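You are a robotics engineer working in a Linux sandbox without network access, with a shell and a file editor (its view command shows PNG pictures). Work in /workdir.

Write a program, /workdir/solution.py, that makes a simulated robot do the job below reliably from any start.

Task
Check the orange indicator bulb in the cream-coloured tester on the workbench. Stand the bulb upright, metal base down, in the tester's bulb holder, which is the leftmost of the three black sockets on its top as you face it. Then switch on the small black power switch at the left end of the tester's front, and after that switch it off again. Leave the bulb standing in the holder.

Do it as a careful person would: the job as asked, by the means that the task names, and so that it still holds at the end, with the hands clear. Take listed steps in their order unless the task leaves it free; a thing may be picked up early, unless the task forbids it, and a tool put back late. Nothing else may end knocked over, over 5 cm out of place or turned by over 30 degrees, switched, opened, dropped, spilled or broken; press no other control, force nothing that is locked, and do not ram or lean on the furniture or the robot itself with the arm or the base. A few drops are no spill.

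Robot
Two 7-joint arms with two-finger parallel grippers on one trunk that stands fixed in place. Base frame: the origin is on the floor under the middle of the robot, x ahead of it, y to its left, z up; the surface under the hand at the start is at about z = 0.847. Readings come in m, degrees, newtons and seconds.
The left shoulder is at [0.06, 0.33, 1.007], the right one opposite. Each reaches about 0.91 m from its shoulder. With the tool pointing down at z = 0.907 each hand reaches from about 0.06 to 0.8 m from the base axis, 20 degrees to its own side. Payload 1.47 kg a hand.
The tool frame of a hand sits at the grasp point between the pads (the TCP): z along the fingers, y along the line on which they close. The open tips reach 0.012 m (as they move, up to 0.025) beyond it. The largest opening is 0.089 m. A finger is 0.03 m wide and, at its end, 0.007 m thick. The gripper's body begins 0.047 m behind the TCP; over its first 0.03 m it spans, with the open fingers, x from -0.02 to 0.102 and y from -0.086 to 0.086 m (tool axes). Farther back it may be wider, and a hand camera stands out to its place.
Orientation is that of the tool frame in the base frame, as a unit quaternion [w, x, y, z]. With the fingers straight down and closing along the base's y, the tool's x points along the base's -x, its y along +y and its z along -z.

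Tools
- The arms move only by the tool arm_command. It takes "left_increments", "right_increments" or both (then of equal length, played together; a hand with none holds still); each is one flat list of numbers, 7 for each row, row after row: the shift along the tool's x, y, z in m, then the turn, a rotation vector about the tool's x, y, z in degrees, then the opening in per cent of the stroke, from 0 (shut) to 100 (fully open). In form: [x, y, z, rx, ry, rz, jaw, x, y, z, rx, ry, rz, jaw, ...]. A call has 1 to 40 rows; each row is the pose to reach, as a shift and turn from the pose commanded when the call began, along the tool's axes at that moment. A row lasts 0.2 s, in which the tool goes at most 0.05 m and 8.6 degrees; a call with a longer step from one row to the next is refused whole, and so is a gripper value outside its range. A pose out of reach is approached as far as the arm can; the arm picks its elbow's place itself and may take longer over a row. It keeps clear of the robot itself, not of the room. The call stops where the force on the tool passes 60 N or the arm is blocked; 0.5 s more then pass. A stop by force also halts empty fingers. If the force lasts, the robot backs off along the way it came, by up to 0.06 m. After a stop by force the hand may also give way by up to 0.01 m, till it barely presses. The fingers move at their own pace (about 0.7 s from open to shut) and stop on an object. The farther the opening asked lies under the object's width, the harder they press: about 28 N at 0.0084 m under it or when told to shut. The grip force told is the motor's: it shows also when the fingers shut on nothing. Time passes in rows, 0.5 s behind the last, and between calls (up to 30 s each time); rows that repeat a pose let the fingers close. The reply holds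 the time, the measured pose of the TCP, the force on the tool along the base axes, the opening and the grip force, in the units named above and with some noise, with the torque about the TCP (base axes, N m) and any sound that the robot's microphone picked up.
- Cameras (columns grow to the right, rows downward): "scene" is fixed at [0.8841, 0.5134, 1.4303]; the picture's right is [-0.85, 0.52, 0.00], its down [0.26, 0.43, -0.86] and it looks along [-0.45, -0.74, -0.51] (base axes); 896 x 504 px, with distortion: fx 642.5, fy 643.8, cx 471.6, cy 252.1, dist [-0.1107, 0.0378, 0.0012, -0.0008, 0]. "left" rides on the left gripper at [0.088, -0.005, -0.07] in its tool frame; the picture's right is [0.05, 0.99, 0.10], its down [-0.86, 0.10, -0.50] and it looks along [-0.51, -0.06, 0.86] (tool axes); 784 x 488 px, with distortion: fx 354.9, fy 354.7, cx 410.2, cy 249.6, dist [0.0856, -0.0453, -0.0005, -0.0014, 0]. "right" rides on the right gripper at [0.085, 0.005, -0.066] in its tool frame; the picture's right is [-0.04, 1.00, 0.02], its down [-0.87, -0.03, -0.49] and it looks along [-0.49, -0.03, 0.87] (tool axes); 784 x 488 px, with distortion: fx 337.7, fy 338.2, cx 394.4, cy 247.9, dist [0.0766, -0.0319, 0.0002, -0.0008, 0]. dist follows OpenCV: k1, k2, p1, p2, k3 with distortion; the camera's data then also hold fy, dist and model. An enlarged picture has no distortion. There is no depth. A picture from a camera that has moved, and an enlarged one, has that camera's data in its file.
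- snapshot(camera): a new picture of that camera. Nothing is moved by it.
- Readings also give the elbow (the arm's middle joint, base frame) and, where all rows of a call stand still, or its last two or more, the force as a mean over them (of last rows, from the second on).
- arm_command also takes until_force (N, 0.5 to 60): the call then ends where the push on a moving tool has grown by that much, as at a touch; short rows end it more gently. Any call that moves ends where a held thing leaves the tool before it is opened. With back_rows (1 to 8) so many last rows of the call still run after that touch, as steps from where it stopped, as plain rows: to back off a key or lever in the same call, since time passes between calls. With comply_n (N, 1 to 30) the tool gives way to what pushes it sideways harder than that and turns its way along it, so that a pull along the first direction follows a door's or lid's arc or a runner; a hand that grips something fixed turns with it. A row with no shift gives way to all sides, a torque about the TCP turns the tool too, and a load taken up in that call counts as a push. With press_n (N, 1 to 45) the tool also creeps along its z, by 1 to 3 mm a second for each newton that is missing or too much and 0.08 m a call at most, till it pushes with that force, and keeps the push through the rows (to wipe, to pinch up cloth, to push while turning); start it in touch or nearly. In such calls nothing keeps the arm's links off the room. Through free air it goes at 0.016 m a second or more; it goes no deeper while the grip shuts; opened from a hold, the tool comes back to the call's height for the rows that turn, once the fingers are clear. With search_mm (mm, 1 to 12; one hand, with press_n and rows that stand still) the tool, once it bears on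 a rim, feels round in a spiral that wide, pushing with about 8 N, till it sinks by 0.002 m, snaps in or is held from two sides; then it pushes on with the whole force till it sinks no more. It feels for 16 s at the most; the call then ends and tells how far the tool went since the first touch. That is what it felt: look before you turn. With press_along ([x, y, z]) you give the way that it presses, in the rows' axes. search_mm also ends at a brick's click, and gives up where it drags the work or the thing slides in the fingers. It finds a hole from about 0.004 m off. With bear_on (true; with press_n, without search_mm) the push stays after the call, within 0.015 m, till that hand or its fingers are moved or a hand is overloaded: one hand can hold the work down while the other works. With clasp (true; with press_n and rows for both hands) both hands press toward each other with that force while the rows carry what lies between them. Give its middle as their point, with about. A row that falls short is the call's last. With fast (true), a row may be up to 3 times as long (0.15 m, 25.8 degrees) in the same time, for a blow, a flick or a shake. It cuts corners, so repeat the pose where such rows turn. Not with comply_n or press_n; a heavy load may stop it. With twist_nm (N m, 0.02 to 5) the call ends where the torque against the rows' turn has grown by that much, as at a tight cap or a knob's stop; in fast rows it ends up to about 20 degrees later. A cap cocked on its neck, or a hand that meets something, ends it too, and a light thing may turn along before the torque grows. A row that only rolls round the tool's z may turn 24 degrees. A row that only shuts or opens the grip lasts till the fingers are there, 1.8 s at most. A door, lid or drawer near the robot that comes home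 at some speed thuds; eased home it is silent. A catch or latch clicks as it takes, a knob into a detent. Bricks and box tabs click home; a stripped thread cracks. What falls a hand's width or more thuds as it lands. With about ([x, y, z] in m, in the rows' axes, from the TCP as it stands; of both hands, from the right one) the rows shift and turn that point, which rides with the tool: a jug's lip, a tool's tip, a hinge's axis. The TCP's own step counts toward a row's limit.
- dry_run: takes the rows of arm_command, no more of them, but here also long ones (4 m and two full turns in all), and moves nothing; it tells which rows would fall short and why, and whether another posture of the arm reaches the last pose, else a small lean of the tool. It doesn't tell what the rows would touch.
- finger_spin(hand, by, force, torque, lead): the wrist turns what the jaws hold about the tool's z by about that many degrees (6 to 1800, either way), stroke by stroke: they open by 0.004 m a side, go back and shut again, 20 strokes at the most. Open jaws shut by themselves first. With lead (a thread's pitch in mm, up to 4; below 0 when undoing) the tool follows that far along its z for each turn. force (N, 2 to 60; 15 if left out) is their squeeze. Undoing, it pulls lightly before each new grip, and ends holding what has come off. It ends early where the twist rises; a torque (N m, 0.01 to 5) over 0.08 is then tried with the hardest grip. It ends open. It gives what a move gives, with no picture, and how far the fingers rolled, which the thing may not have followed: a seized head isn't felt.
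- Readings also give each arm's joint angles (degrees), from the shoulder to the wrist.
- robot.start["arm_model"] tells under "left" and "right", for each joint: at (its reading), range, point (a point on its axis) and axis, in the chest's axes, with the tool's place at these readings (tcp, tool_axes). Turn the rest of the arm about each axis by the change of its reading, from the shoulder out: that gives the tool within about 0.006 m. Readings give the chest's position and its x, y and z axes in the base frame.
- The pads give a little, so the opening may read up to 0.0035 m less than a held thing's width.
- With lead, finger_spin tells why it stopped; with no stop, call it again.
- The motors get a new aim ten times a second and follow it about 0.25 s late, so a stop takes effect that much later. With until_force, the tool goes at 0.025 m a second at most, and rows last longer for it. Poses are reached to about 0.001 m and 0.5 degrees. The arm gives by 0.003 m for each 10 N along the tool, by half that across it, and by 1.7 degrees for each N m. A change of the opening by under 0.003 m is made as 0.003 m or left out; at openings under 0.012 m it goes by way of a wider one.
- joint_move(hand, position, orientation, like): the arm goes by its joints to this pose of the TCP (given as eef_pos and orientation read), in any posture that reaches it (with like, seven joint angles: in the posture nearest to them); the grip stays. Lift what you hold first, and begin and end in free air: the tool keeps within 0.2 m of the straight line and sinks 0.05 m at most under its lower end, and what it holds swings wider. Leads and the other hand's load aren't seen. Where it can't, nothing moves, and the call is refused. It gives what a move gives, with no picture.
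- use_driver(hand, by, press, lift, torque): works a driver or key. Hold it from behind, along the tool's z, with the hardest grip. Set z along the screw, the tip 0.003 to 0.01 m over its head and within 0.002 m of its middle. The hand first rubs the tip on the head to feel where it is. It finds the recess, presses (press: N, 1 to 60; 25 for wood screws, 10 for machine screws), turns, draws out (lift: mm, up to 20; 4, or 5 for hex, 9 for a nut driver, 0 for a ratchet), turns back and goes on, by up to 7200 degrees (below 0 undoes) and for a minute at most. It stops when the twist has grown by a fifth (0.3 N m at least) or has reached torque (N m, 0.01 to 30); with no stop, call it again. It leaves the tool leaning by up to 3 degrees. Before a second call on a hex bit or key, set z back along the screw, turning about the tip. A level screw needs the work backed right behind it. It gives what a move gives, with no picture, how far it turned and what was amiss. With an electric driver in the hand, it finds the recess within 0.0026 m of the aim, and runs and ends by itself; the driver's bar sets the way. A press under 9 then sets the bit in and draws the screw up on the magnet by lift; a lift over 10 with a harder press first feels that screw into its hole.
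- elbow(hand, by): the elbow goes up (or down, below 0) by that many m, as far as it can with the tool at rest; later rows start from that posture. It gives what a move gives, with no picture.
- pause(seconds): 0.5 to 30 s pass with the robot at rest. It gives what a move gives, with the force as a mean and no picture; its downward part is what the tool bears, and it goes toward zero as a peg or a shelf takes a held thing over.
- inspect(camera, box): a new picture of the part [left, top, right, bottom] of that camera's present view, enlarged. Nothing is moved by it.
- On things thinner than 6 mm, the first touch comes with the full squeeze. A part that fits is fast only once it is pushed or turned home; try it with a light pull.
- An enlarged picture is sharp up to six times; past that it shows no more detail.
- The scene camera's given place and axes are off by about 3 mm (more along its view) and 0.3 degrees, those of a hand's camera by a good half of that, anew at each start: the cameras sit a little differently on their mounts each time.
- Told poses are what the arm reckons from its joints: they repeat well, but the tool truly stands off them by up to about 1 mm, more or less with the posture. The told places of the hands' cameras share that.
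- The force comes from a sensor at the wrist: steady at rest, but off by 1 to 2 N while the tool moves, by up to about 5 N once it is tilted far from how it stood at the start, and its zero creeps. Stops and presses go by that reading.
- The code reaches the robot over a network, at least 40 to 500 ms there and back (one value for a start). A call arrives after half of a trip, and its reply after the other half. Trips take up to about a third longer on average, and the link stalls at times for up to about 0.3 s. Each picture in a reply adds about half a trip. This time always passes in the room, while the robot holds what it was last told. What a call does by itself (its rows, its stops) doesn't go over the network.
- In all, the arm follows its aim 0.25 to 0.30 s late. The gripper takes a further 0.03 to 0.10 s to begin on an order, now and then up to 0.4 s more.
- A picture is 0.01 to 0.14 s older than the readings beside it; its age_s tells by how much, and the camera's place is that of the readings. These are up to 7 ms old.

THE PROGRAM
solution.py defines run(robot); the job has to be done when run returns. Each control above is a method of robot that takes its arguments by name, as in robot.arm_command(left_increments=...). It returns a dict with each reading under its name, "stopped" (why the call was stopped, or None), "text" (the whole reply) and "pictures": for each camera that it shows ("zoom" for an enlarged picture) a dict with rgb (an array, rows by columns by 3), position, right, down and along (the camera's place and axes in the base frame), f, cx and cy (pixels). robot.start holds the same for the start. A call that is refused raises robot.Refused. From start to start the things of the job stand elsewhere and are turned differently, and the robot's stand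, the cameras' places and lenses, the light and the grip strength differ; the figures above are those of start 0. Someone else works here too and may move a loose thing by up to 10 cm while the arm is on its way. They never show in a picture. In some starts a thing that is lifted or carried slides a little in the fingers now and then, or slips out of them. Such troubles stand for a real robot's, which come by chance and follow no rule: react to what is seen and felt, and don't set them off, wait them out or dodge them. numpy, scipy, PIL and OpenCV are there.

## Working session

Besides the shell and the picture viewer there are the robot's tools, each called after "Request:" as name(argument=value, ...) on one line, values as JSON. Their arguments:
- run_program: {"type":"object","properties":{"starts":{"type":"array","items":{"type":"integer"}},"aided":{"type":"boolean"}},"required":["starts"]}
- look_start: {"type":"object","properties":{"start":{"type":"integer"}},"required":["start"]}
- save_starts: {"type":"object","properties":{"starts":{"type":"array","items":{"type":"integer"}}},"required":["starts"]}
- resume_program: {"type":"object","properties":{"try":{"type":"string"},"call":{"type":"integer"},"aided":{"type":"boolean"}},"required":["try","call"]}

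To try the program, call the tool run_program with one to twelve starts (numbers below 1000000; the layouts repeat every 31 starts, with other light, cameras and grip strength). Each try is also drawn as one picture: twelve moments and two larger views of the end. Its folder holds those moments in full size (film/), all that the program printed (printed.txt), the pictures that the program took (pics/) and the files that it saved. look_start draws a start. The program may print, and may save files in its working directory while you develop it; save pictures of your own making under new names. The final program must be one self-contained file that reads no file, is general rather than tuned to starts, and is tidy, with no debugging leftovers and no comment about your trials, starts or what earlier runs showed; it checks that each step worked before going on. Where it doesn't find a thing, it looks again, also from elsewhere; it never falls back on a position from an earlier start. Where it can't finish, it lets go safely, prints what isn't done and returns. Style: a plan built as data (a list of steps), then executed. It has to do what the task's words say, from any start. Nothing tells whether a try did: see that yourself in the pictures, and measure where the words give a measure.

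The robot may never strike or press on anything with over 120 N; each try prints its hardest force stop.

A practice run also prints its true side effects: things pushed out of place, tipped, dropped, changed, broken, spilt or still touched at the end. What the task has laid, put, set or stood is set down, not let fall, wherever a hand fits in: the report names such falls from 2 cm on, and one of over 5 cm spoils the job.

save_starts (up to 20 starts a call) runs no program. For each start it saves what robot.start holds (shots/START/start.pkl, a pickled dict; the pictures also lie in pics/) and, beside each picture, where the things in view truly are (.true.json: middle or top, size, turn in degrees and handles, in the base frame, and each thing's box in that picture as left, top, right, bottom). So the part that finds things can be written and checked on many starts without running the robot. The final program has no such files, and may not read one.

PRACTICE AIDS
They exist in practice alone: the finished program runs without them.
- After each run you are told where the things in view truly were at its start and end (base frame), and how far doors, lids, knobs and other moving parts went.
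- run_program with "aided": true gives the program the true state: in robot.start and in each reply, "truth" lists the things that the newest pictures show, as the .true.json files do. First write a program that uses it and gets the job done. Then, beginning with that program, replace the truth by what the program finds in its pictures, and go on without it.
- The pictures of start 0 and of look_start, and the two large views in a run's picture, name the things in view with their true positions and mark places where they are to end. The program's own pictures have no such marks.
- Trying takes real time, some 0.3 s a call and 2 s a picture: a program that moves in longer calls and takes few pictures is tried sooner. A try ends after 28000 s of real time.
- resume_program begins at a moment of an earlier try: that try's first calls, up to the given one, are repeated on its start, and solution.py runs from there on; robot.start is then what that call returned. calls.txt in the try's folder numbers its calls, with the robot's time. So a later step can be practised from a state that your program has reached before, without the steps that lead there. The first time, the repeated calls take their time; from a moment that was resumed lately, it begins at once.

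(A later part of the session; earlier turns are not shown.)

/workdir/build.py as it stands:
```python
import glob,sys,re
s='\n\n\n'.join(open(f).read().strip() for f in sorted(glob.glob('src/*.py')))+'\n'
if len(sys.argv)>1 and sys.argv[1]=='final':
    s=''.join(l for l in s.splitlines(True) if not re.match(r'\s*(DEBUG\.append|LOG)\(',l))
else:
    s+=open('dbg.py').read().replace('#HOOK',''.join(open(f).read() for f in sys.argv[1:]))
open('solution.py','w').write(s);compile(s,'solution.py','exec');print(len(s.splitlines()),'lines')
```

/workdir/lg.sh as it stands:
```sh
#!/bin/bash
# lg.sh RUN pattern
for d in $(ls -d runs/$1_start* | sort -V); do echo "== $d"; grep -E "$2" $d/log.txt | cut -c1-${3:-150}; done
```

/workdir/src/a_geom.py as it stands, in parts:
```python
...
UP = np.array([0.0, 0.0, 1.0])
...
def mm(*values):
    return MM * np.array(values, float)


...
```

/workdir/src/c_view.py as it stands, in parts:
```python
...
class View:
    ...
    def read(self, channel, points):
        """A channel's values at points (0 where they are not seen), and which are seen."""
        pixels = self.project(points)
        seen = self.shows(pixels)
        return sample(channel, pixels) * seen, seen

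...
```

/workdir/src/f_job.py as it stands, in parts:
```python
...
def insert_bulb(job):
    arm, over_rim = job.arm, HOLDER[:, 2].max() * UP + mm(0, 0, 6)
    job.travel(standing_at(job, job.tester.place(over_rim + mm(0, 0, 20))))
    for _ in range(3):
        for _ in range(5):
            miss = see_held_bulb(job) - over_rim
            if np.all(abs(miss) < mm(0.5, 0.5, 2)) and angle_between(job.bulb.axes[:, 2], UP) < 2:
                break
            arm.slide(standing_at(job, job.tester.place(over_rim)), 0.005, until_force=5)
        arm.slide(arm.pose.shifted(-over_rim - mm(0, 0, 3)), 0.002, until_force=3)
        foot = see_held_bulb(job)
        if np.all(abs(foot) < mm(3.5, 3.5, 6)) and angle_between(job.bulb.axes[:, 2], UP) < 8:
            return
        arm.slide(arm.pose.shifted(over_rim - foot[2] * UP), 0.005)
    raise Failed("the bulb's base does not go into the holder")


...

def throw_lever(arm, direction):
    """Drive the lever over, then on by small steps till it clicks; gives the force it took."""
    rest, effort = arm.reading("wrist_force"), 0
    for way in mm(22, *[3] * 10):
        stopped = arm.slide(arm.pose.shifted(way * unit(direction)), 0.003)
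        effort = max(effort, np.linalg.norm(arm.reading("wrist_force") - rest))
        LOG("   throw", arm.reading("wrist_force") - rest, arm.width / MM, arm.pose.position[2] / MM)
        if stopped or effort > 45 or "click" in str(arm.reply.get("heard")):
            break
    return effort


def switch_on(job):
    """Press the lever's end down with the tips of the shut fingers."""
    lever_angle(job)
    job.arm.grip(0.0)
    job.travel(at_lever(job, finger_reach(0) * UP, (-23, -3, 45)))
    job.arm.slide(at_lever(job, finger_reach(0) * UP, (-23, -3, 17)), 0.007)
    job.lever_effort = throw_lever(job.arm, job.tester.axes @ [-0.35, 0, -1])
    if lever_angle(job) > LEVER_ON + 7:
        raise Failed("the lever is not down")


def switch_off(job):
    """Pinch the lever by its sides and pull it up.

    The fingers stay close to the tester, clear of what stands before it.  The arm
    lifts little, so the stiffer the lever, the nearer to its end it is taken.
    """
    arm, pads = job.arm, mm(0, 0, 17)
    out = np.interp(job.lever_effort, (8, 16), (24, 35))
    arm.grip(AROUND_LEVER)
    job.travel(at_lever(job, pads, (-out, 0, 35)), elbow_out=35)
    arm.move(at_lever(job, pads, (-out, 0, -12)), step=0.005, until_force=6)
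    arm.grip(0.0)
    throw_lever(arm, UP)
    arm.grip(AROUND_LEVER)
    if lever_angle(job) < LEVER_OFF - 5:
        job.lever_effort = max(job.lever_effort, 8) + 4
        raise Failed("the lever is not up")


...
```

```bash
cd /workdir; ./lg.sh 012 'throw|fit_lever|grasp|fit_bulb|Could' 130
```

```text
== runs/012_start0
   fit_bulb foot [-161.   -75.7  -87. ] tilt 0.43 [100. 100.] w 88.70 err [0.6 0.6 2.3] 0
grasp 0.00 -0.00 45.00
   fit_bulb foot [-161.3  -75.8  -88.7] tilt 0.38 [100.   0.] w 43.90 err [0.2 0.5 0.6] 0
   fit_bulb foot [-162.   -75.8  -87.9] tilt 0.33 [100.   0.] w 43.90 err [-0.5  0.6  1.5] 0
   fit_bulb_from_above foot [-1.2  0.1 38.7] tilt 0.68 [ 97.   0. 100.] w 24.80 err [-0.1  0.2  2.1] 1
   fit_bulb_from_above foot [ 1.   0.2 20.2] tilt 0.45 [100.   0. 100.] w 24.80 err [ 0.2 -0.   1.6] 1
   fit_bulb_from_above foot [-0.8 -0.1 20. ] tilt 0.21 [ 97.   0. 100.] w 24.80 err [-0.4  0.8  1.3] 1
   fit_bulb_from_above foot [ 0.9  0.4 20.2] tilt 0.23 [100.   0. 100.] w 24.80 err [0.3 0.1 2.5] 1
   fit_bulb_from_above foot [-0.5 -0.5 20.2] tilt 0.40 [ 97.   0. 100.] w 24.80 err [-0.2  0.6  1.6] 1
   fit_bulb_from_above foot [-0.  -0.4  0.8] tilt 0.97 [ 90.   0. 100.] w 24.10 err [-0.   0.7  2.2] 1
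   fit_bulb_from_above foot [ 0.2 -0.   0.7] tilt 0.51 [100.   0.  92.] w 43.50 err [0.3 0.9 2.1] 0
   fit_lever 26.40 96.00 0.00
   throw [-0.3 -0.2  0.7] 0.00 906.60
   fit_lever -22.56 99.00 50.00
   throw [ 12.5  -8.5 -24.4] 13.90 892.10
   throw [ 14.6  -9.9 -27.8] 13.90 892.20
   throw [ 15.7 -10.4 -28.3] 13.90 892.50
   throw [ 16.5 -10.7 -28.4] 13.90 893.10
   throw [ 17.3 -10.9 -28.9] 13.90 893.50
   throw [ 18.5 -11.7 -29.1] 13.90 894.10
   throw [ 5.4 -4.6 -4.2] 13.90 894.80
   fit_lever -23.18 97.00 50.00
Could not switch the tester off: the lever is not up
   throw [ 11.3  -8.3 -25.2] 13.90 894.40
   throw [  1.4  -2.3 -20.3] 13.90 901.80
   throw [  1.   -1.4 -16.4] 13.90 910.80
   fit_lever 26.17 96.00 0.30
   fit_bulb_from_above foot [0.1 0.  1. ] tilt 0.50 [100.   0.  92.] w 43.50 err [0.3 0.9 2.4] 0
== runs/012_start2
   fit_bulb foot [-108.1  -93.8  -87.5] tilt 0.31 [100. 100.] w 88.70 err [0.7 0.1 0.5] 0
grasp 3.00 30.00 45.00
   fit_bulb foot [-108.5  -93.7  -86.1] tilt 0.64 [100.   0.] w 44.50 err [0.2 0.1 1.9] 0
   fit_bulb foot [-107.2  -92.7  -87.1] tilt 0.35 [24.  0.] w 44.50 err [23.6 97.2  0.8] 0
Could not pick up the bulb: the bulb is no longer where it was
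   fit_bulb foot [-133.6 -189.3  -87.8] tilt 0.53 [100. 100.] w 88.40 err [ 0.7 -0.1  0.2] 0
grasp 3.12 0.00 45.00
   fit_bulb foot [-133.8 -189.1  -88.9] tilt 0.48 [100.   0.] w 43.90 err [ 0.5  0.1 -0.9] 0
   fit_bulb foot [-133.9 -189.7  -87.8] tilt 0.47 [100.   0.] w 43.90 err [ 0.5 -0.3  0.2] 0
   fit_bulb_from_above foot [-0.9 -0.4 40. ] tilt 0.60 [ 93.   0. 100.] w 23.60 err [-0.3  0.2  1. ] 1
   fit_bulb_from_above foot [ 0.6  0.1 21. ] tilt 0.56 [ 90.   0. 100.] w 23.60 err [-0.2 -0.   0. ] 0
   fit_bulb_from_above foot [-0.5 -0.  19.7] tilt 0.21 [ 93.   0. 100.] w 23.60 err [ 0.  -0.2  0.7] 1
   fit_bulb_from_above foot [0.1 0.2 1.2] tilt 0.64 [ 92.   0. 100.] w 23.60 err [0.3 0.  1.2] 0
   fit_bulb_from_above foot [0.  0.6 1.6] tilt 0.21 [100.   0.  92.] w 44.50 err [0.3 0.4 1.6] 0
   fit_lever 26.74 96.00 0.00
   throw [ 0.1  0.3 -0.3] 0.00 906.00
   fit_lever -22.91 97.00 50.00
   throw [ -0.9  -2.4 -13.4] 14.00 904.30
   fit_lever 26.80 96.00 0.00
   fit_bulb_from_above foot [-0.   0.4  1.5] tilt 0.24 [100.   0.  92.] w 44.50 err [0.3 0.3 1.5] 0
== runs/012_start6
   fit_bulb foot [-424.2 -192.1  -86.6] tilt 0.21 [100. 100.] w 88.80 err [-0.2  0.2  1.6] 0
grasp 0.51 0.00 45.00
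   fit_bulb foot [-424.3 -192.   -88.5] tilt 0.15 [100.   0.] w 44.00 err [-0.2  0.3 -0.3] 0
   fit_bulb foot [-424.2 -192.4  -87.4] tilt 0.18 [100.   0.] w 44.00 err [-0.1 -0.1  0.8] 0
   fit_bulb_from_above foot [ 0.8 -1.6 44.7] tilt 5.39 [93.  0. 97.] w 23.60 err [-0.1 -0.9  1.8] 5
   fit_bulb_from_above foot [-0.7 -0.4 20. ] tilt 0.24 [97.  0. 97.] w 23.60 err [ 0.1 -0.7  2.2] 1
   fit_bulb_from_above foot [ 0.   0.5 19.8] tilt 0.31 [94.  0. 93.] w 23.60 err [-0.1 -1.   2.1] 1
   fit_bulb_from_above foot [0.2 0.1 3. ] tilt 0.09 [93.  0. 96.] w 23.60 err [-0.  -0.3  2.3] 1
   fit_bulb_from_above foot [-0.4  0.3  2. ] tilt 0.41 [100.   0.  89.] w 44.40 err [-0.7  0.   2.2] 0
   fit_lever 26.50 96.00 0.00
   throw [-0.2  0.2  0. ] 0.00 909.50
   fit_lever -24.07 94.00 50.00
   throw [ -0.3  -2.7 -14.5] 14.00 905.90
   fit_lever 26.45 96.00 0.00
   fit_bulb_from_above foot [-0.6  0.2  2.2] tilt 0.34 [100.   0.  88.] w 44.40 err [-0.8 -0.1  2.5] 0
== runs/012_start8
   fit_bulb foot [-154.3  -52.3  -86.2] tilt 0.45 [100. 100.] w 88.80 err [-0.3  0.1  1.6] 0
grasp 1.40 -0.00 45.00
   fit_bulb foot [-154.3  -52.2  -88.3] tilt 0.43 [100.   0.] w 43.90 err [-0.3  0.1 -0.6] 0
   fit_bulb foot [-154.6  -50.9  -64.8] tilt 0.53 [25.  0.] w 43.90 err [ 25.2 -71.5  22.9] 0
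Could not pick up the bulb: the bulb is no longer where it was
   fit_bulb foot [-171.8   23.6  -86.5] tilt 0.40 [100. 100.] w 88.80 err [-0.9  0.2  1.2] 0
grasp 4.50 45.00 45.00
   fit_bulb foot [-171.7   23.7  -87.3] tilt 0.91 [100.   0.] w 44.40 err [-0.9  0.1  0.5] 0
   fit_bulb foot [-171.6   23.4  -86.4] tilt 0.73 [100.   0.] w 44.40 err [-0.4 -0.2  1.4] 0
   fit_bulb_from_above foot [-0.  -1.  40.9] tilt 0.32 [100.   0. 100.] w 25.50 err [-0.1 -0.2  1.6] 0
   fit_bulb_from_above foot [-0.3  0.6 19.8] tilt 0.24 [100.   0. 100.] w 25.50 err [0.3 0.2 1.6] 0
   fit_bulb_from_above foot [ 0.   0.7 20.5] tilt 0.36 [100.   0. 100.] w 25.50 err [-0.6  0.6  2.3] 0
   fit_bulb_from_above foot [ 0.7 -0.5 20. ] tilt 0.09 [100.   0. 100.] w 25.50 err [-0.5  0.4  1.8] 0
   fit_bulb_from_above foot [-0.8 -0.5 19.7] tilt 0.20 [100.   0. 100.] w 25.50 err [-0.   0.2  1.5] 0
   fit_bulb_from_above foot [1.3 0.3 2.4] tilt 0.70 [100.   0. 100.] w 25.50 err [-0.4  0.2  2.1] 0
   fit_bulb_from_above foot [1.2 0.8 2. ] tilt 0.39 [100.   0. 100.] w 43.90 err [-0.4 -0.2  1.8] 0
   fit_lever 26.71 96.00 0.00
   throw [ 0.4  0.2 -0.1] 0.00 898.90
   fit_lever -23.25 96.00 50.00
   throw [  4.3  -4.6 -19.8] 14.00 890.90
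   throw [ -0.7  -1.9 -14.1] 14.00 897.90
   fit_lever 26.75 94.00 0.00
   fit_bulb_from_above foot [0.7 0.7 2. ] tilt 0.40 [100.   0. 100.] w 43.70 err [-0.9 -0.3  1.8] 0
```

```bash
cd /workdir && python - <<'E'
s=open('src/f_job.py').read()
s=s.replace('''def throw_lever(arm, direction):
    """Drive the lever over, then on by small steps till it clicks; gives the force it took."""''','''def throw_lever(arm, direction, stroke):
    """Drive the lever by a stroke in mm, then by small steps till it clicks; gives the force."""''')
s=s.replace('mm(22, *[3] * 10)','mm(stroke, *[3] * 12)').replace('[-0.35, 0, -1])','[-0.35, 0, -1], 9)').replace('throw_lever(arm, UP)','throw_lever(arm, UP, 22)')
s=s.replace('mm(0.5, 0.5, 2)','mm(0.8, 0.8, 2)')
open('src/f_job.py','w').write(s)
E
python build.py
```

```text
1018 lines
```

Request:
run_program(starts=[1,3,4,5,7,9,10,11,12,13,14,15], aided=true)

```text
start 1: the program ran to its end; ended at 322 s after 205 calls; force stops 0; side effects: amber bulb tipped; picture: runs/013_start1/film.png
truly, at the start (base frame, m): indicator bulb middle [0.507, -0.121, 0.866], turned -93.0 degrees; bulb holder top [0.745, 0.084, 0.93], turned -94.0 degrees; tester power switch middle [0.663, 0.105, 0.889], turned to 0.0 degrees (shut 0.0, open 50.0); relay middle [0.557, -0.094, 0.857], turned -45.0 degrees; relay middle [0.614, -0.135, 0.857], turned -141.0 degrees; injector tester bleed valve middle [0.599, -0.261, 0.874], turned to 90.0 degrees (shut 0.0, open 90.0); continuity test button middle [0.653, -0.099, 0.877], slid to -0.0 (shut 0.0, open 0.006); diesel injector middle [0.573, -0.272, 0.854], turned -4.0 degrees; scorched fuse middle [0.58, 0.04, 0.845], turned 52.0 degrees; tail light bulb middle [0.611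, 0.129, 0.866], turned -58.0 degrees; fuse middle [0.65, 0.062, 0.845], turned 127.0 degrees; main bench second drawer middle [0.434, -0.004, 0.71], slid to 0.0 (shut 0.0, open 0.34); tail light bulb middle [0.611, 0.179, 0.866], turned -75.0 degrees; diesel injector middle [0.564, -0.401, 0.854], turned -4.0 degrees; injector tester lever middle [0.681, -0.424, 1.064], turned to -0.0 degrees (shut 0.0, open 35.0)
truly, at the end (base frame, m): indicator bulb middle [0.566, -0.139, 0.852], turned -104.0 degrees; bulb holder top [0.745, 0.084, 0.93], turned -94.0 degrees; tester power switch middle [0.663, 0.105, 0.889], turned to 0.0 degrees (shut 0.0, open 50.0); relay middle [0.56, -0.095, 0.857], turned -46.0 degrees; relay middle [0.614, -0.135, 0.857], turned -141.0 degrees; continuity test button middle [0.653, -0.099, 0.877], slid to -0.0 (shut 0.0, open 0.006); injector tester bleed valve middle [0.599, -0.261, 0.874], turned to 90.0 degrees (shut 0.0, open 90.0); diesel injector middle [0.573, -0.272, 0.854], turned -4.0 degrees; scorched fuse middle [0.58, 0.04, 0.845], turned 52.0 degrees; fuse middle [0.65, 0.062, 0.845], turned 127.0 degrees; injector tester lever middle [0.681, -0.424, 1.064], turned to -0.0 degrees (shut 0.0, open 35.0); tail light bulb middle [0.611, 0.129, 0.866], turned -58.0 degrees; diesel injector middle [0.564, -0.401, 0.854], turned -4.0 degrees; tail light bulb middle [0.611, 0.179, 0.866], turned -75.0 degrees; chamber pressure dial middle [0.674, 0.25, 0.89], turned to 0.0 degrees (shut 0.0, open 180.0)
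truly, parts that move: tester power switch turns from 0 (shut) to 50 (open) degrees: 0 at the start, 0 to 0 on the way, 0 at the end; injector tester bleed valve turns from 0 (shut) to 90 (open) degrees: 90 at the start, 90 to 90 on the way, 90 at the end; continuity test button slides from 0 (shut) to 6 (open) mm: -0 at the start, -0 to -0 on the way, -0 at the end; main bench second drawer slides from 0 (shut) to 340 (open) mm: 0 at the start, 0 to 0 on the way, 0 at the end; injector tester lever turns from 0 (shut) to 35 (open) degrees: -0 at the start, -0 to -0 on the way, -0 at the end; chamber pressure dial turns from 0 (shut) to 180 (open) degrees: 0 at the start, 0 to 0 on the way, 0 at the end; spark test button slides from 0 (shut) to 6 (open) mm: -0 at the start, -0 to -0 on the way, -0 at the end
Could not pick up the bulb: the bulb is no longer where it was
Could not pick up the bulb: it found no way there; nothing moved
Could not pick up the bulb: stopped in row 16 (left hand): the force on the tool changed by as much as was asked; the commanded pose now lies on the row's line, as far along as the tool got
Could not pick up the bulb: stopped in row 16 (left hand): the force on the tool changed by as much as was asked; the commanded pose now lies on the row's line, as far along as the tool got
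Could not pick up the bulb: it found no way there; nothing moved
Could not pick up the bulb: stopped in row 17 (left hand): the force on the tool changed by as much as was asked; the commanded pose now lies on the row's line, as far along as the tool got
Could not pick up the bulb: stopped in row 16 (left hand): the force on the tool changed by as much as was asked; the commanded pose now lies on the row's line, as far along as the tool got
Could not pick up the bulb: stopped in row 16 (left hand): the force on the tool changed by as much as was asked; the commanded pose now lies on the row's line, as far along as the tool got
Could not pick up the bulb: stopped in row 16 (left hand): the force on the tool changed by as much as was asked; the commanded pose now lies on the row's line, as far along as the tool got
Could not pick up the bulb: there is no room to grasp the bulb
Could not pick up the bulb: stopped in row 15 (left hand): the force on the tool changed by as much as was asked; the commanded pose now lies on the row's line, as far along as the tool got
Could not pick up the bulb: stopped in row 17 (left hand): the force on the tool changed by as much as was asked; the commanded pose now lies on the row's line, as far along as the tool got
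Not done: find the bulb, pick up the bulb, stand the bulb in the holder, let go of the bulb, see that the bulb stands, switch the tester on, switch the tester off, see that the bulb still stands, take the hand away

start 3: the program ran to its end; ended at 118 s after 84 calls; force stops 1, the hardest at 60 N; side effects: none; picture: runs/013_start3/film.png
truly, at the start (base frame, m): indicator bulb middle [0.472, -0.206, 0.871], turned 109.0 degrees; bulb holder top [0.741, -0.104, 0.935], turned -87.0 degrees; tester power switch middle [0.657, -0.092, 0.894], turned to 0.0 degrees (shut 0.0, open 50.0); relay middle [0.552, -0.303, 0.86], turned -133.0 degrees; tail light bulb middle [0.606, -0.021, 0.871], turned -38.0 degrees; chamber pressure dial middle [0.651, 0.053, 0.895], turned to 0.0 degrees (shut 0.0, open 180.0); fuse middle [0.563, -0.133, 0.85], turned 106.0 degrees; new spark plug middle [0.573, 0.229, 0.856], turned 5.0 degrees; spark test button middle [0.65, 0.178, 0.897], slid to -0.0 (shut 0.0, open 0.006); tail light bulb middle [0.609, -0.07, 0.871], turned -74.0 degrees; new spark plug middle [0.571, 0.279, 0.856], turned -2.0 degrees; relay middle [0.624, -0.256, 0.86], turned -98.0 degrees; scorched fuse middle [0.655, -0.189, 0.85], turned 145.0 degrees; continuity test button middle [0.671, -0.297, 0.882], slid to -0.0 (shut 0.0, open 0.006); main bench second drawer middle [0.442, -0.227, 0.715], slid to 0.0 (shut 0.0, open 0.34)
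truly, at the end (base frame, m): indicator bulb middle [0.742, -0.104, 0.959], turned 128.0 degrees; bulb holder top [0.741, -0.104, 0.935], turned -87.0 degrees; tester power switch middle [0.657, -0.092, 0.893], turned to 0.2 degrees (shut 0.0, open 50.0); chamber pressure dial middle [0.651, 0.053, 0.895], turned to 0.0 degrees (shut 0.0, open 180.0); tail light bulb middle [0.606, -0.021, 0.871], turned -38.0 degrees; tail light bulb middle [0.609, -0.07, 0.871], turned -74.0 degrees; spark test button middle [0.65, 0.178, 0.897], slid to -0.0 (shut 0.0, open 0.006); fuse middle [0.563, -0.133, 0.85], turned 106.0 degrees; scorched fuse middle [0.655, -0.189, 0.85], turned 145.0 degrees; new spark plug middle [0.573, 0.229, 0.856], turned 5.0 degrees; relay middle [0.624, -0.256, 0.86], turned -98.0 degrees; new spark plug middle [0.571, 0.279, 0.856], turned -2.0 degrees; continuity test button middle [0.671, -0.297, 0.882], slid to -0.0 (shut 0.0, open 0.006); relay middle [0.552, -0.303, 0.86], turned -133.0 degrees
truly, parts that move: tester power switch turns from 0 (shut) to 50 (open) degrees: 0 at the start, 0 to 50 on the way, 0.2 at the end; chamber pressure dial turns from 0 (shut) to 180 (open) degrees: 0 at the start, 0 to 0 on the way, 0 at the end; spark test button slides from 0 (shut) to 6 (open) mm: -0 at the start, -0 to -0 on the way, -0 at the end; continuity test button slides from 0 (shut) to 6 (open) mm: -0 at the start, -0 to -0 on the way, -0 at the end; main bench second drawer slides from 0 (shut) to 340 (open) mm: 0 at the start, 0 to 0 on the way, 0 at the end; injector tester bleed valve turns from 0 (shut) to 90 (open) degrees: 90 at the start, 90 to 90 on the way, 90 at the end; injector tester lever turns from 0 (shut) to 35 (open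) degrees: -0 at the start, -0 to -0 on the way, -0 at the end
Done: the bulb stands in the holder; the tester was switched on and off.

start 4: the program ran to its end; ended at 231 s after 140 calls; force stops 0; side effects: none; picture: runs/013_start4/film.png
truly, at the start (base frame, m): indicator bulb middle [0.343, -0.376, 0.879], turned -129.0 degrees; bulb holder top [0.694, -0.086, 0.943], turned -92.0 degrees; tester power switch middle [0.61, -0.068, 0.901], turned to 0.0 degrees (shut 0.0, open 50.0); tail light bulb middle [0.557, 0.009, 0.879], turned -92.0 degrees; tail light bulb middle [0.567, -0.037, 0.879], turned -69.0 degrees; chamber pressure dial middle [0.617, 0.077, 0.903], turned to 0.0 degrees (shut 0.0, open 180.0); fuse middle [0.517, -0.123, 0.858], turned 43.0 degrees; scorched fuse middle [0.514, -0.172, 0.858], turned 130.0 degrees; spark test button middle [0.626, 0.202, 0.905], slid to -0.0 (shut 0.0, open 0.006); relay middle [0.587, -0.208, 0.868], turned -42.0 degrees; relay middle [0.534, -0.337, 0.868], turned -59.0 degrees; new spark plug middle [0.554, 0.26, 0.864], turned 0.0 degrees
truly, at the end (base frame, m): indicator bulb middle [0.694, -0.087, 0.967], turned -101.0 degrees; bulb holder top [0.694, -0.086, 0.943], turned -92.0 degrees; tester power switch middle [0.61, -0.068, 0.901], turned to 0.0 degrees (shut 0.0, open 50.0); chamber pressure dial middle [0.617, 0.077, 0.903], turned to 0.0 degrees (shut 0.0, open 180.0); tail light bulb middle [0.557, 0.009, 0.879], turned -92.0 degrees; tail light bulb middle [0.567, -0.037, 0.879], turned -69.0 degrees; fuse middle [0.517, -0.123, 0.858], turned 43.0 degrees; scorched fuse middle [0.514, -0.172, 0.858], turned 130.0 degrees; relay middle [0.587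, -0.208, 0.868], turned -42.0 degrees; new spark plug middle [0.554, 0.26, 0.864], turned 0.0 degrees; continuity test button middle [0.607, -0.273, 0.89], slid to -0.0 (shut 0.0, open 0.006); new spark plug middle [0.556, 0.31, 0.864], turned -7.0 degrees
truly, parts that move: tester power switch turns from 0 (shut) to 50 (open) degrees: 0 at the start, 0 to 50 on the way, 0 at the end; chamber pressure dial turns from 0 (shut) to 180 (open) degrees: 0 at the start, 0 to 0 on the way, 0 at the end; spark test button slides from 0 (shut) to 6 (open) mm: -0 at the start, -0 to -0 on the way, -0 at the end; continuity test button slides from 0 (shut) to 6 (open) mm: -0 at the start, -0 to -0 on the way, -0 at the end; injector tester bleed valve turns from 0 (shut) to 90 (open) degrees: 90 at the start, 90 to 90 on the way, 90 at the end; main bench second drawer slides from 0 (shut) to 340 (open) mm: 0 at the start, 0 to 0 on the way, 0 at the end; injector tester lever turns from 0 (shut) to 35 (open) degrees: -0 at the start, -0 to -0 on the way, -0 at the end; radiator cap tester bleed valve turns from 0 (shut) to 90 (open) degrees: 90 at the start, 90 to 90 on the way, 90 at the end
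Could not pick up the bulb: the bulb is no longer where it was
Could not stand the bulb in the holder: the bulb's base does not go into the holder
Done: the bulb stands in the holder; the tester was switched on and off.

start 5: the program ran to its end; ended at 151 s after 94 calls; force stops 0; side effects: none; picture: runs/013_start5/film.png
truly, at the start (base frame, m): indicator bulb middle [0.338, -0.332, 0.871], turned -97.0 degrees; bulb holder top [0.712, -0.174, 0.936], turned -97.0 degrees; tester power switch middle [0.63, -0.149, 0.894], turned to 0.0 degrees (shut 0.0, open 50.0); tail light bulb middle [0.584, -0.068, 0.871], turned -97.0 degrees; tail light bulb middle [0.572, -0.123, 0.871], turned -63.0 degrees; chamber pressure dial middle [0.649, -0.006, 0.896], turned to 0.0 degrees (shut 0.0, open 180.0); spark test button middle [0.667, 0.118, 0.898], slid to -0.0 (shut 0.0, open 0.006); new spark plug middle [0.6, 0.181, 0.857], turned -5.0 degrees; fuse middle [0.622, -0.194, 0.85], turned 142.0 degrees; relay middle [0.569, -0.292, 0.862], turned -132.0 degrees; new spark plug middle [0.606, 0.231, 0.857], turned -12.0 degrees; scorched fuse middle [0.618, -0.246, 0.85], turned 32.0 degrees; relay middle [0.579, -0.353, 0.862], turned 67.0 degrees; continuity test button middle [0.611, -0.354, 0.883], slid to -0.0 (shut 0.0, open 0.006)
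truly, at the end (base frame, m): indicator bulb middle [0.713, -0.174, 0.959], turned -67.0 degrees; bulb holder top [0.712, -0.174, 0.936], turned -97.0 degrees; tester power switch middle [0.63, -0.149, 0.894], turned to 0.0 degrees (shut 0.0, open 50.0); chamber pressure dial middle [0.649, -0.006, 0.896], turned to 0.0 degrees (shut 0.0, open 180.0); tail light bulb middle [0.584, -0.068, 0.871], turned -97.0 degrees; tail light bulb middle [0.572, -0.123, 0.871], turned -63.0 degrees; spark test button middle [0.667, 0.118, 0.898], slid to -0.0 (shut 0.0, open 0.006); fuse middle [0.622, -0.194, 0.85], turned 142.0 degrees; scorched fuse middle [0.618, -0.246, 0.85], turned 32.0 degrees; relay middle [0.569, -0.292, 0.862], turned -132.0 degrees; new spark plug middle [0.6, 0.181, 0.857], turned -5.0 degrees; continuity test button middle [0.611, -0.354, 0.883], slid to -0.0 (shut 0.0, open 0.006); new spark plug middle [0.606, 0.231, 0.857], turned -12.0 degrees; relay middle [0.579, -0.353, 0.862], turned 67.0 degrees
truly, parts that move: tester power switch turns from 0 (shut) to 50 (open) degrees: 0 at the start, 0 to 50 on the way, 0 at the end; chamber pressure dial turns from 0 (shut) to 180 (open) degrees: 0 at the start, 0 to 0 on the way, 0 at the end; spark test button slides from 0 (shut) to 6 (open) mm: -0 at the start, -0 to -0 on the way, -0 at the end; continuity test button slides from 0 (shut) to 6 (open) mm: -0 at the start, -0 to -0 on the way, -0 at the end; injector tester lever turns from 0 (shut) to 35 (open) degrees: -0 at the start, -0 to -0 on the way, -0 at the end; injector tester bleed valve turns from 0 (shut) to 90 (open) degrees: 90 at the start, 90 to 90 on the way, 90 at the end; main bench second drawer slides from 0 (shut) to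 340 (open) mm: 0 at the start, 0 to 0 on the way, 0 at the end
Could not switch the tester off: the lever is not up
Done: the bulb stands in the holder; the tester was switched on and off.

start 7: the program ran to its end; ended at 110 s after 78 calls; force stops 0; side effects: none; picture: runs/013_start7/film.png
truly, at the start (base frame, m): indicator bulb middle [0.408, -0.184, 0.864], turned 84.0 degrees; bulb holder top [0.789, 0.138, 0.928], turned -86.0 degrees; tester power switch middle [0.704, 0.147, 0.887], turned to 0.0 degrees (shut 0.0, open 50.0); relay middle [0.585, -0.062, 0.855], turned -74.0 degrees; tail light bulb middle [0.643, 0.218, 0.864], turned -86.0 degrees; injector tester bleed valve middle [0.692, -0.224, 0.872], turned to 90.0 degrees (shut 0.0, open 90.0); diesel injector middle [0.668, -0.239, 0.853], turned 4.0 degrees; tail light bulb middle [0.657, 0.165, 0.864], turned -114.0 degrees
truly, at the end (base frame, m): indicator bulb middle [0.79, 0.138, 0.952], turned 126.0 degrees; bulb holder top [0.789, 0.138, 0.928], turned -86.0 degrees; tester power switch middle [0.704, 0.147, 0.887], turned to 0.0 degrees (shut 0.0, open 50.0); tail light bulb middle [0.643, 0.218, 0.864], turned -86.0 degrees; tail light bulb middle [0.657, 0.165, 0.864], turned -114.0 degrees; chamber pressure dial middle [0.696, 0.292, 0.889], turned to 0.0 degrees (shut 0.0, open 180.0); fuse middle [0.632, 0.121, 0.843], turned 97.0 degrees; scorched fuse middle [0.624, 0.05, 0.843], turned 132.0 degrees; spark test button middle [0.691, 0.417, 0.891], slid to -0.0 (shut 0.0, open 0.006); relay middle [0.703, -0.023, 0.855], turned -138.0 degrees; relay middle [0.585, -0.062, 0.855], turned -74.0 degrees; continuity test button middle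 [0.723, -0.057, 0.876], slid to -0.0 (shut 0.0, open 0.006); new spark plug middle [0.613, 0.466, 0.85], turned 6.0 degrees; new spark plug middle [0.61, 0.517, 0.85], turned -1.0 degrees
truly, parts that move: tester power switch turns from 0 (shut) to 50 (open) degrees: 0 at the start, 0 to 50 on the way, 0 at the end; injector tester bleed valve turns from 0 (shut) to 90 (open) degrees: 90 at the start, 90 to 90 on the way, 90 at the end; continuity test button slides from 0 (shut) to 6 (open) mm: -0 at the start, -0 to -0 on the way, -0 at the end; main bench second drawer slides from 0 (shut) to 340 (open) mm: 0 at the start, 0 to 0 on the way, 0 at the end; chamber pressure dial turns from 0 (shut) to 180 (open) degrees: 0 at the start, 0 to 0 on the way, 0 at the end; spark test button slides from 0 (shut) to 6 (open) mm: -0 at the start, -0 to -0 on the way, -0 at the end; injector tester lever turns from 0 (shut) to 35 (open) degrees: -0 at the start, -0 to -0 on the way, -0 at the end
Done: the bulb stands in the holder; the tester was switched on and off.

start 9: the program ran to its end; ended at 219 s after 124 calls; force stops 0; side effects: none; picture: runs/013_start9/film.png
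truly, at the start (base frame, m): indicator bulb middle [0.272, -0.261, 0.869], turned -159.0 degrees; bulb holder top [0.736, -0.054, 0.933], turned -92.0 degrees; tester power switch middle [0.652, -0.036, 0.892], turned to 0.0 degrees (shut 0.0, open 50.0); tail light bulb middle [0.599, 0.042, 0.869], turned -92.0 degrees; tail light bulb middle [0.598, -0.003, 0.869], turned -85.0 degrees; chamber pressure dial middle [0.659, 0.109, 0.893], turned to 0.0 degrees (shut 0.0, open 180.0); spark test button middle [0.668, 0.234, 0.895], slid to -0.0 (shut 0.0, open 0.006); new spark plug middle [0.596, 0.292, 0.854], turned 0.0 degrees; relay middle [0.564, -0.209, 0.86], turned 31.0 degrees; new spark plug middle [0.598, 0.342, 0.854], turned -7.0 degrees; fuse middle [0.609, -0.126, 0.848], turned 80.0 degrees; relay middle [0.563, -0.283, 0.86], turned -59.0 degrees
truly, at the end (base frame, m): indicator bulb middle [0.736, -0.054, 0.957], turned -132.0 degrees; bulb holder top [0.736, -0.054, 0.933], turned -92.0 degrees; tester power switch middle [0.652, -0.036, 0.892], turned to 0.0 degrees (shut 0.0, open 50.0); tail light bulb middle [0.599, 0.042, 0.869], turned -92.0 degrees; chamber pressure dial middle [0.659, 0.109, 0.893], turned to 0.0 degrees (shut 0.0, open 180.0); tail light bulb middle [0.598, -0.003, 0.869], turned -85.0 degrees; fuse middle [0.609, -0.126, 0.848], turned 80.0 degrees; relay middle [0.564, -0.209, 0.86], turned 31.0 degrees; new spark plug middle [0.596, 0.292, 0.854], turned 0.0 degrees; continuity test button middle [0.649, -0.241, 0.88], slid to -0.0 (shut 0.0, open 0.006); new spark plug middle [0.598, 0.342, 0.854], turned -7.0 degrees; relay middle [0.563, -0.283, 0.86], turned -59.0 degrees
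truly, parts that move: tester power switch turns from 0 (shut) to 50 (open) degrees: 0 at the start, 0 to 50 on the way, 0 at the end; chamber pressure dial turns from 0 (shut) to 180 (open) degrees: 0 at the start, 0 to 0 on the way, 0 at the end; spark test button slides from 0 (shut) to 6 (open) mm: -0 at the start, -0 to -0 on the way, -0 at the end; continuity test button slides from 0 (shut) to 6 (open) mm: -0 at the start, -0 to -0 on the way, -0 at the end; main bench second drawer slides from 0 (shut) to 340 (open) mm: 0 at the start, 0 to 0 on the way, 0 at the end; injector tester bleed valve turns from 0 (shut) to 90 (open) degrees: 90 at the start, 90 to 90 on the way, 90 at the end; injector tester lever turns from 0 (shut) to 35 (open) degrees: -0 at the start, -0 to -0 on the way, -0 at the end
Could not stand the bulb in the holder: the bulb cannot be made out between the fingers
Could not pick up the bulb: the bulb is no longer where it was
Done: the bulb stands in the holder; the tester was switched on and off.

start 10: the program ran to its end; ended at 106 s after 78 calls; force stops 0; side effects: none; picture: runs/013_start10/film.png
truly, at the start (base frame, m): indicator bulb middle [0.422, -0.151, 0.874], turned -64.0 degrees; bulb holder top [0.826, 0.096, 0.938], turned -93.0 degrees; tester power switch middle [0.743, 0.116, 0.897], turned to 0.0 degrees (shut 0.0, open 50.0); relay middle [0.624, -0.131, 0.864], turned -123.0 degrees; relay middle [0.672, -0.014, 0.864], turned -110.0 degrees; fuse middle [0.642, 0.077, 0.853], turned 31.0 degrees
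truly, at the end (base frame, m): indicator bulb middle [0.827, 0.096, 0.962], turned -28.0 degrees; bulb holder top [0.826, 0.096, 0.938], turned -93.0 degrees; tester power switch middle [0.743, 0.116, 0.897], turned to 0.9 degrees (shut 0.0, open 50.0); tail light bulb middle [0.686, 0.142, 0.874], turned -38.0 degrees; tail light bulb middle [0.691, 0.194, 0.874], turned -93.0 degrees; chamber pressure dial middle [0.752, 0.261, 0.898], turned to 0.0 degrees (shut 0.0, open 180.0); fuse middle [0.642, 0.077, 0.853], turned 31.0 degrees; scorched fuse middle [0.739, 0.066, 0.853], turned 106.0 degrees; relay middle [0.672, -0.014, 0.864], turned -110.0 degrees; continuity test button middle [0.737, -0.089, 0.885], slid to -0.0 (shut 0.0, open 0.006); relay middle [0.624, -0.131, 0.864], turned -123.0 degrees
truly, parts that move: tester power switch turns from 0 (shut) to 50 (open) degrees: 0 at the start, 0 to 50 on the way, 0.9 at the end; continuity test button slides from 0 (shut) to 6 (open) mm: -0 at the start, -0 to -0 on the way, -0 at the end; injector tester bleed valve turns from 0 (shut) to 90 (open) degrees: 90 at the start, 90 to 90 on the way, 90 at the end; main bench second drawer slides from 0 (shut) to 340 (open) mm: 0 at the start, 0 to 0 on the way, 0 at the end; chamber pressure dial turns from 0 (shut) to 180 (open) degrees: 0 at the start, 0 to 0 on the way, 0 at the end; spark test button slides from 0 (shut) to 6 (open) mm: -0 at the start, -0 to -0 on the way, -0 at the end; injector tester lever turns from 0 (shut) to 35 (open) degrees: -0 at the start, -0 to -0 on the way, -0 at the end
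Done: the bulb stands in the holder; the tester was switched on and off.

start 11: the program ran to its end; ended at 330 s after 248 calls; force stops 0; side effects: none; picture: runs/013_start11/film.png
truly, at the start (base frame, m): indicator bulb middle [0.527, -0.22, 0.869], turned 170.0 degrees; bulb holder top [0.727, 0.005, 0.933], turned -89.0 degrees; tester power switch middle [0.643, 0.019, 0.892], turned to 0.0 degrees (shut 0.0, open 50.0); tail light bulb middle [0.574, 0.092, 0.869], turned -99.0 degrees; relay middle [0.529, -0.1, 0.858], turned -137.0 degrees; tail light bulb middle [0.585, 0.038, 0.869], turned -64.0 degrees; chamber pressure dial middle [0.643, 0.164, 0.893], turned to 0.0 degrees (shut 0.0, open 180.0); fuse middle [0.54, -0.023, 0.848], turned 41.0 degrees; relay middle [0.587, -0.256, 0.858], turned -34.0 degrees; continuity test button middle [0.651, -0.186, 0.88], slid to -0.0 (shut 0.0, open 0.006); spark test button middle [0.645, 0.289, 0.895], slid to -0.0 (shut 0.0, open 0.006); injector tester bleed valve middle [0.61, -0.352, 0.877], turned to 90.0 degrees (shut 0.0, open 90.0); diesel injector middle [0.585, -0.365, 0.857], turned 1.0 degrees
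truly, at the end (base frame, m): indicator bulb middle [0.728, 0.004, 0.957], turned 14.0 degrees; bulb holder top [0.727, 0.005, 0.933], turned -89.0 degrees; tester power switch middle [0.643, 0.019, 0.892], turned to 0.0 degrees (shut 0.0, open 50.0); tail light bulb middle [0.574, 0.092, 0.869], turned -99.0 degrees; chamber pressure dial middle [0.643, 0.164, 0.893], turned to 0.0 degrees (shut 0.0, open 180.0); tail light bulb middle [0.585, 0.038, 0.869], turned -64.0 degrees; fuse middle [0.54, -0.023, 0.848], turned 41.0 degrees; scorched fuse middle [0.638, -0.045, 0.848], turned 93.0 degrees; relay middle [0.529, -0.1, 0.858], turned -137.0 degrees; new spark plug middle [0.57, 0.343, 0.854], turned 3.0 degrees; continuity test button middle [0.651, -0.186, 0.88], slid to -0.0 (shut 0.0, open 0.006); new spark plug middle [0.57, 0.393, 0.854], turned -4.0 degrees; relay middle [0.587, -0.256, 0.858], turned -34.0 degrees
truly, parts that move: tester power switch turns from 0 (shut) to 50 (open) degrees: 0 at the start, 0 to 50 on the way, 0 at the end; chamber pressure dial turns from 0 (shut) to 180 (open) degrees: 0 at the start, 0 to 0 on the way, 0 at the end; continuity test button slides from 0 (shut) to 6 (open) mm: -0 at the start, -0 to -0 on the way, -0 at the end; spark test button slides from 0 (shut) to 6 (open) mm: -0 at the start, -0 to -0 on the way, -0 at the end; injector tester bleed valve turns from 0 (shut) to 90 (open) degrees: 90 at the start, 90 to 90 on the way, 90 at the end; main bench second drawer slides from 0 (shut) to 340 (open) mm: 0 at the start, 0 to 0 on the way, 0 at the end; injector tester lever turns from 0 (shut) to 35 (open) degrees: -0 at the start, -0 to -0 on the way, -0 at the end; plug cleaner lid turns from 0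 (shut) to 100 (open) degrees: -0 at the start, -0 to -0 on the way, -0 at the end
Could not pick up the bulb: the bulb is no longer where it was
Could not see that the bulb stands: the bulb does not stand in the holder
Could not see that the bulb stands: the bulb does not stand in the holder
Could not see that the bulb stands: the bulb does not stand in the holder
Could not see that the bulb still stands: the bulb does not stand in the holder
Done: the bulb stands in the holder; the tester was switched on and off.

start 12: the program ran to its end; ended at 119 s after 76 calls; force stops 0; side effects: none; picture: runs/013_start12/film.png
truly, at the start (base frame, m): indicator bulb middle [0.428, -0.146, 0.865], turned -134.0 degrees; bulb holder top [0.717, 0.033, 0.929], turned -86.0 degrees; tester power switch middle [0.632, 0.042, 0.888], turned to 0.0 degrees (shut 0.0, open 50.0); tail light bulb middle [0.56, 0.111, 0.865], turned -130.0 degrees; chamber pressure dial middle [0.623, 0.187, 0.889], turned to 0.0 degrees (shut 0.0, open 180.0); tail light bulb middle [0.581, 0.057, 0.865], turned -25.0 degrees; relay middle [0.541, -0.143, 0.855], turned -72.0 degrees; new spark plug middle [0.542, 0.362, 0.85], turned 6.0 degrees; spark test button middle [0.619, 0.312, 0.891], slid to -0.0 (shut 0.0, open 0.006); scorched fuse middle [0.583, -0.065, 0.844], turned 145.0 degrees; relay middle [0.602, -0.195, 0.855], turned -88.0 degrees; new spark plug middle [0.538, 0.412, 0.85], turned -1.0 degrees; continuity test button middle [0.651, -0.162, 0.876], slid to -0.0 (shut 0.0, open 0.006); fuse middle [0.631, 0.026, 0.844], turned 77.0 degrees; injector tester bleed valve middle [0.619, -0.329, 0.873], turned to 90.0 degrees (shut 0.0, open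 90.0)
truly, at the end (base frame, m): indicator bulb middle [0.717, 0.033, 0.953], turned -106.0 degrees; bulb holder top [0.717, 0.033, 0.929], turned -86.0 degrees; tester power switch middle [0.632, 0.042, 0.888], turned to 0.0 degrees (shut 0.0, open 50.0); tail light bulb middle [0.56, 0.111, 0.865], turned -130.0 degrees; chamber pressure dial middle [0.623, 0.187, 0.889], turned to 0.0 degrees (shut 0.0, open 180.0); tail light bulb middle [0.581, 0.057, 0.865], turned -25.0 degrees; fuse middle [0.631, 0.026, 0.844], turned 77.0 degrees; scorched fuse middle [0.583, -0.065, 0.844], turned 145.0 degrees; relay middle [0.541, -0.143, 0.855], turned -72.0 degrees; continuity test button middle [0.651, -0.162, 0.876], slid to -0.0 (shut 0.0, open 0.006); relay middle [0.602, -0.195, 0.855], turned -88.0 degrees
truly, parts that move: tester power switch turns from 0 (shut) to 50 (open) degrees: 0 at the start, 0 to 50 on the way, 0 at the end; chamber pressure dial turns from 0 (shut) to 180 (open) degrees: 0 at the start, 0 to 0 on the way, 0 at the end; spark test button slides from 0 (shut) to 6 (open) mm: -0 at the start, -0 to -0 on the way, -0 at the end; continuity test button slides from 0 (shut) to 6 (open) mm: -0 at the start, -0 to -0 on the way, -0 at the end; injector tester bleed valve turns from 0 (shut) to 90 (open) degrees: 90 at the start, 90 to 90 on the way, 90 at the end; main bench second drawer slides from 0 (shut) to 340 (open) mm: 0 at the start, 0 to 0 on the way, 0 at the end; injector tester lever turns from 0 (shut) to 35 (open) degrees: -0 at the start, -0 to -0 on the way, -0 at the end
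Done: the bulb stands in the holder; the tester was switched on and off.

start 13: the program ran to its end; ended at 113 s after 79 calls; force stops 0; side effects: none; picture: runs/013_start13/film.png
truly, at the start (base frame, m): indicator bulb middle [0.4, -0.094, 0.877], turned -1.0 degrees; bulb holder top [0.746, 0.002, 0.941], turned -87.0 degrees; tester power switch middle [0.661, 0.012, 0.9], turned to 0.0 degrees (shut 0.0, open 50.0); relay middle [0.564, -0.191, 0.867], turned -81.0 degrees; tail light bulb middle [0.611, 0.092, 0.877], turned -125.0 degrees; tail light bulb middle [0.598, 0.035, 0.877], turned -132.0 degrees; chamber pressure dial middle [0.655, 0.157, 0.901], turned to 0.0 degrees (shut 0.0, open 180.0); relay middle [0.654, -0.124, 0.867], turned -65.0 degrees; spark test button middle [0.652, 0.282, 0.903], slid to -0.0 (shut 0.0, open 0.006); continuity test button middle [0.677, -0.192, 0.888], slid to -0.0 (shut 0.0, open 0.006); new spark plug middle [0.575, 0.333, 0.862], turned 5.0 degrees; fuse middle [0.646, -0.018, 0.856], turned 90.0 degrees; injector tester bleed valve middle [0.643, -0.359, 0.885], turned to 90.0 degrees (shut 0.0, open 90.0); new spark plug middle [0.572, 0.383, 0.862], turned -2.0 degrees; scorched fuse middle [0.667, -0.061, 0.856], turned 101.0 degrees
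truly, at the end (base frame, m): indicator bulb middle [0.746, 0.002, 0.965], turned 25.0 degrees; bulb holder top [0.746, 0.002, 0.941], turned -87.0 degrees; tester power switch middle [0.661, 0.012, 0.9], turned to 0.0 degrees (shut 0.0, open 50.0); chamber pressure dial middle [0.655, 0.157, 0.901], turned to 0.0 degrees (shut 0.0, open 180.0); tail light bulb middle [0.611, 0.092, 0.877], turned -125.0 degrees; tail light bulb middle [0.598, 0.035, 0.877], turned -132.0 degrees; fuse middle [0.646, -0.018, 0.856], turned 90.0 degrees; spark test button middle [0.652, 0.282, 0.903], slid to -0.0 (shut 0.0, open 0.006); scorched fuse middle [0.667, -0.061, 0.856], turned 101.0 degrees; relay middle [0.654, -0.124, 0.867], turned -65.0 degrees; new spark plug middle [0.575, 0.333, 0.862], turned 5.0 degrees; relay middle [0.564, -0.191, 0.867], turned -81.0 degrees; continuity test button middle [0.677, -0.192, 0.888], slid to -0.0 (shut 0.0, open 0.006); new spark plug middle [0.572, 0.383, 0.862], turned -2.0 degrees
truly, parts that move: tester power switch turns from 0 (shut) to 50 (open) degrees: 0 at the start, 0 to 50 on the way, 0 at the end; chamber pressure dial turns from 0 (shut) to 180 (open) degrees: 0 at the start, 0 to 0 on the way, 0 at the end; spark test button slides from 0 (shut) to 6 (open) mm: -0 at the start, -0 to -0 on the way, -0 at the end; continuity test button slides from 0 (shut) to 6 (open) mm: -0 at the start, -0 to -0 on the way, -0 at the end; injector tester bleed valve turns from 0 (shut) to 90 (open) degrees: 90 at the start, 90 to 90 on the way, 90 at the end; main bench second drawer slides from 0 (shut) to 340 (open) mm: 0 at the start, 0 to 0 on the way, 0 at the end
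Done: the bulb stands in the holder; the tester was switched on and off.

start 14: the program ran to its end; ended at 119 s after 77 calls; force stops 0; side effects: none; picture: runs/013_start14/film.png
truly, at the start (base frame, m): indicator bulb middle [0.471, -0.153, 0.866], turned -119.0 degrees; bulb holder top [0.729, 0.001, 0.93], turned -85.0 degrees; tester power switch middle [0.644, 0.008, 0.889], turned to 0.0 degrees (shut 0.0, open 50.0); tail light bulb middle [0.583, 0.089, 0.866], turned -124.0 degrees; chamber pressure dial middle [0.633, 0.153, 0.89], turned to 0.0 degrees (shut 0.0, open 180.0); tail light bulb middle [0.576, 0.028, 0.866], turned -65.0 degrees; relay middle [0.538, -0.232, 0.857], turned -98.0 degrees; spark test button middle [0.627, 0.278, 0.892], slid to -0.0 (shut 0.0, open 0.006); new spark plug middle [0.548, 0.326, 0.851], turned 7.0 degrees; fuse middle [0.552, -0.027, 0.845], turned 77.0 degrees; new spark plug middle [0.544, 0.377, 0.851], turned 0.0 degrees; scorched fuse middle [0.566, -0.081, 0.845], turned 115.0 degrees
truly, at the end (base frame, m): indicator bulb middle [0.73, 0.0, 0.954], turned -95.0 degrees; bulb holder top [0.729, 0.001, 0.93], turned -85.0 degrees; tester power switch middle [0.644, 0.008, 0.889], turned to 0.0 degrees (shut 0.0, open 50.0); chamber pressure dial middle [0.633, 0.153, 0.89], turned to 0.0 degrees (shut 0.0, open 180.0); tail light bulb middle [0.583, 0.089, 0.866], turned -124.0 degrees; tail light bulb middle [0.576, 0.028, 0.866], turned -65.0 degrees; fuse middle [0.552, -0.027, 0.845], turned 77.0 degrees; scorched fuse middle [0.566, -0.081, 0.845], turned 115.0 degrees; new spark plug middle [0.548, 0.326, 0.851], turned 7.0 degrees; relay middle [0.646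, -0.166, 0.857], turned -129.0 degrees; continuity test button middle [0.667, -0.195, 0.877], slid to -0.0 (shut 0.0, open 0.006); new spark plug middle [0.544, 0.377, 0.851], turned 0.0 degrees; relay middle [0.538, -0.232, 0.857], turned -98.0 degrees
truly, parts that move: tester power switch turns from 0 (shut) to 50 (open) degrees: 0 at the start, 0 to 50 on the way, 0 at the end; chamber pressure dial turns from 0 (shut) to 180 (open) degrees: 0 at the start, 0 to 0 on the way, 0 at the end; spark test button slides from 0 (shut) to 6 (open) mm: -0 at the start, -0 to -0 on the way, -0 at the end; continuity test button slides from 0 (shut) to 6 (open) mm: -0 at the start, -0 to -0 on the way, -0 at the end; main bench second drawer slides from 0 (shut) to 340 (open) mm: 0 at the start, 0 to 0 on the way, 0 at the end; injector tester bleed valve turns from 0 (shut) to 90 (open) degrees: 90 at the start, 90 to 90 on the way, 90 at the end; injector tester lever turns from 0 (shut) to 35 (open) degrees: -0 at the start, -0 to -0 on the way, -0 at the end
Done: the bulb stands in the holder; the tester was switched on and off.

start 15: the program ran to its end; ended at 137 s after 79 calls; force stops 0; side effects: none; picture: runs/013_start15/film.png
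truly, at the start (base frame, m): indicator bulb middle [0.502, 0.0, 0.883], turned 89.0 degrees; bulb holder top [0.794, 0.019, 0.947], turned -95.0 degrees; tester power switch middle [0.712, 0.041, 0.906], turned to 0.0 degrees (shut 0.0, open 50.0); relay middle [0.563, -0.171, 0.874], turned -53.0 degrees; tail light bulb middle [0.657, 0.123, 0.883], turned -127.0 degrees; tail light bulb middle [0.668, 0.074, 0.883], turned -122.0 degrees; scorched fuse middle [0.635, 0.005, 0.862], turned 45.0 degrees
truly, at the end (base frame, m): indicator bulb middle [0.795, 0.019, 0.971], turned 99.0 degrees; bulb holder top [0.794, 0.019, 0.947], turned -95.0 degrees; tester power switch middle [0.712, 0.041, 0.906], turned to 0.0 degrees (shut 0.0, open 50.0); tail light bulb middle [0.657, 0.123, 0.883], turned -127.0 degrees; tail light bulb middle [0.668, 0.074, 0.883], turned -122.0 degrees; chamber pressure dial middle [0.725, 0.185, 0.907], turned to 0.0 degrees (shut 0.0, open 180.0); scorched fuse middle [0.635, 0.005, 0.862], turned 45.0 degrees; fuse middle [0.71, -0.002, 0.862], turned 75.0 degrees; spark test button middle [0.739, 0.31, 0.909], slid to -0.0 (shut 0.0, open 0.006); relay middle [0.689, -0.098, 0.874], turned -142.0 degrees; continuity test button middle [0.699, -0.164, 0.894], slid to -0.0 (shut 0.0, open 0.006); relay middle [0.563, -0.171, 0.874], turned -53.0 degrees; new spark plug middle [0.67, 0.37, 0.868], turned -3.0 degrees; new spark plug middle [0.674, 0.421, 0.868], turned -10.0 degrees
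truly, parts that move: tester power switch turns from 0 (shut) to 50 (open) degrees: 0 at the start, 0 to 50 on the way, 0 at the end; continuity test button slides from 0 (shut) to 6 (open) mm: -0 at the start, -0 to -0 on the way, -0 at the end; chamber pressure dial turns from 0 (shut) to 180 (open) degrees: 0 at the start, 0 to 0 on the way, 0 at the end; main bench second drawer slides from 0 (shut) to 340 (open) mm: 0 at the start, 0 to 0 on the way, 0 at the end; injector tester bleed valve turns from 0 (shut) to 90 (open) degrees: 90 at the start, 90 to 90 on the way, 90 at the end; spark test button slides from 0 (shut) to 6 (open) mm: -0 at the start, -0 to -0 on the way, -0 at the end; injector tester lever turns from 0 (shut) to 35 (open) degrees: -0 at the start, -0 to -0 on the way, -0 at the end
Done: the bulb stands in the holder; the tester was switched on and off.
```

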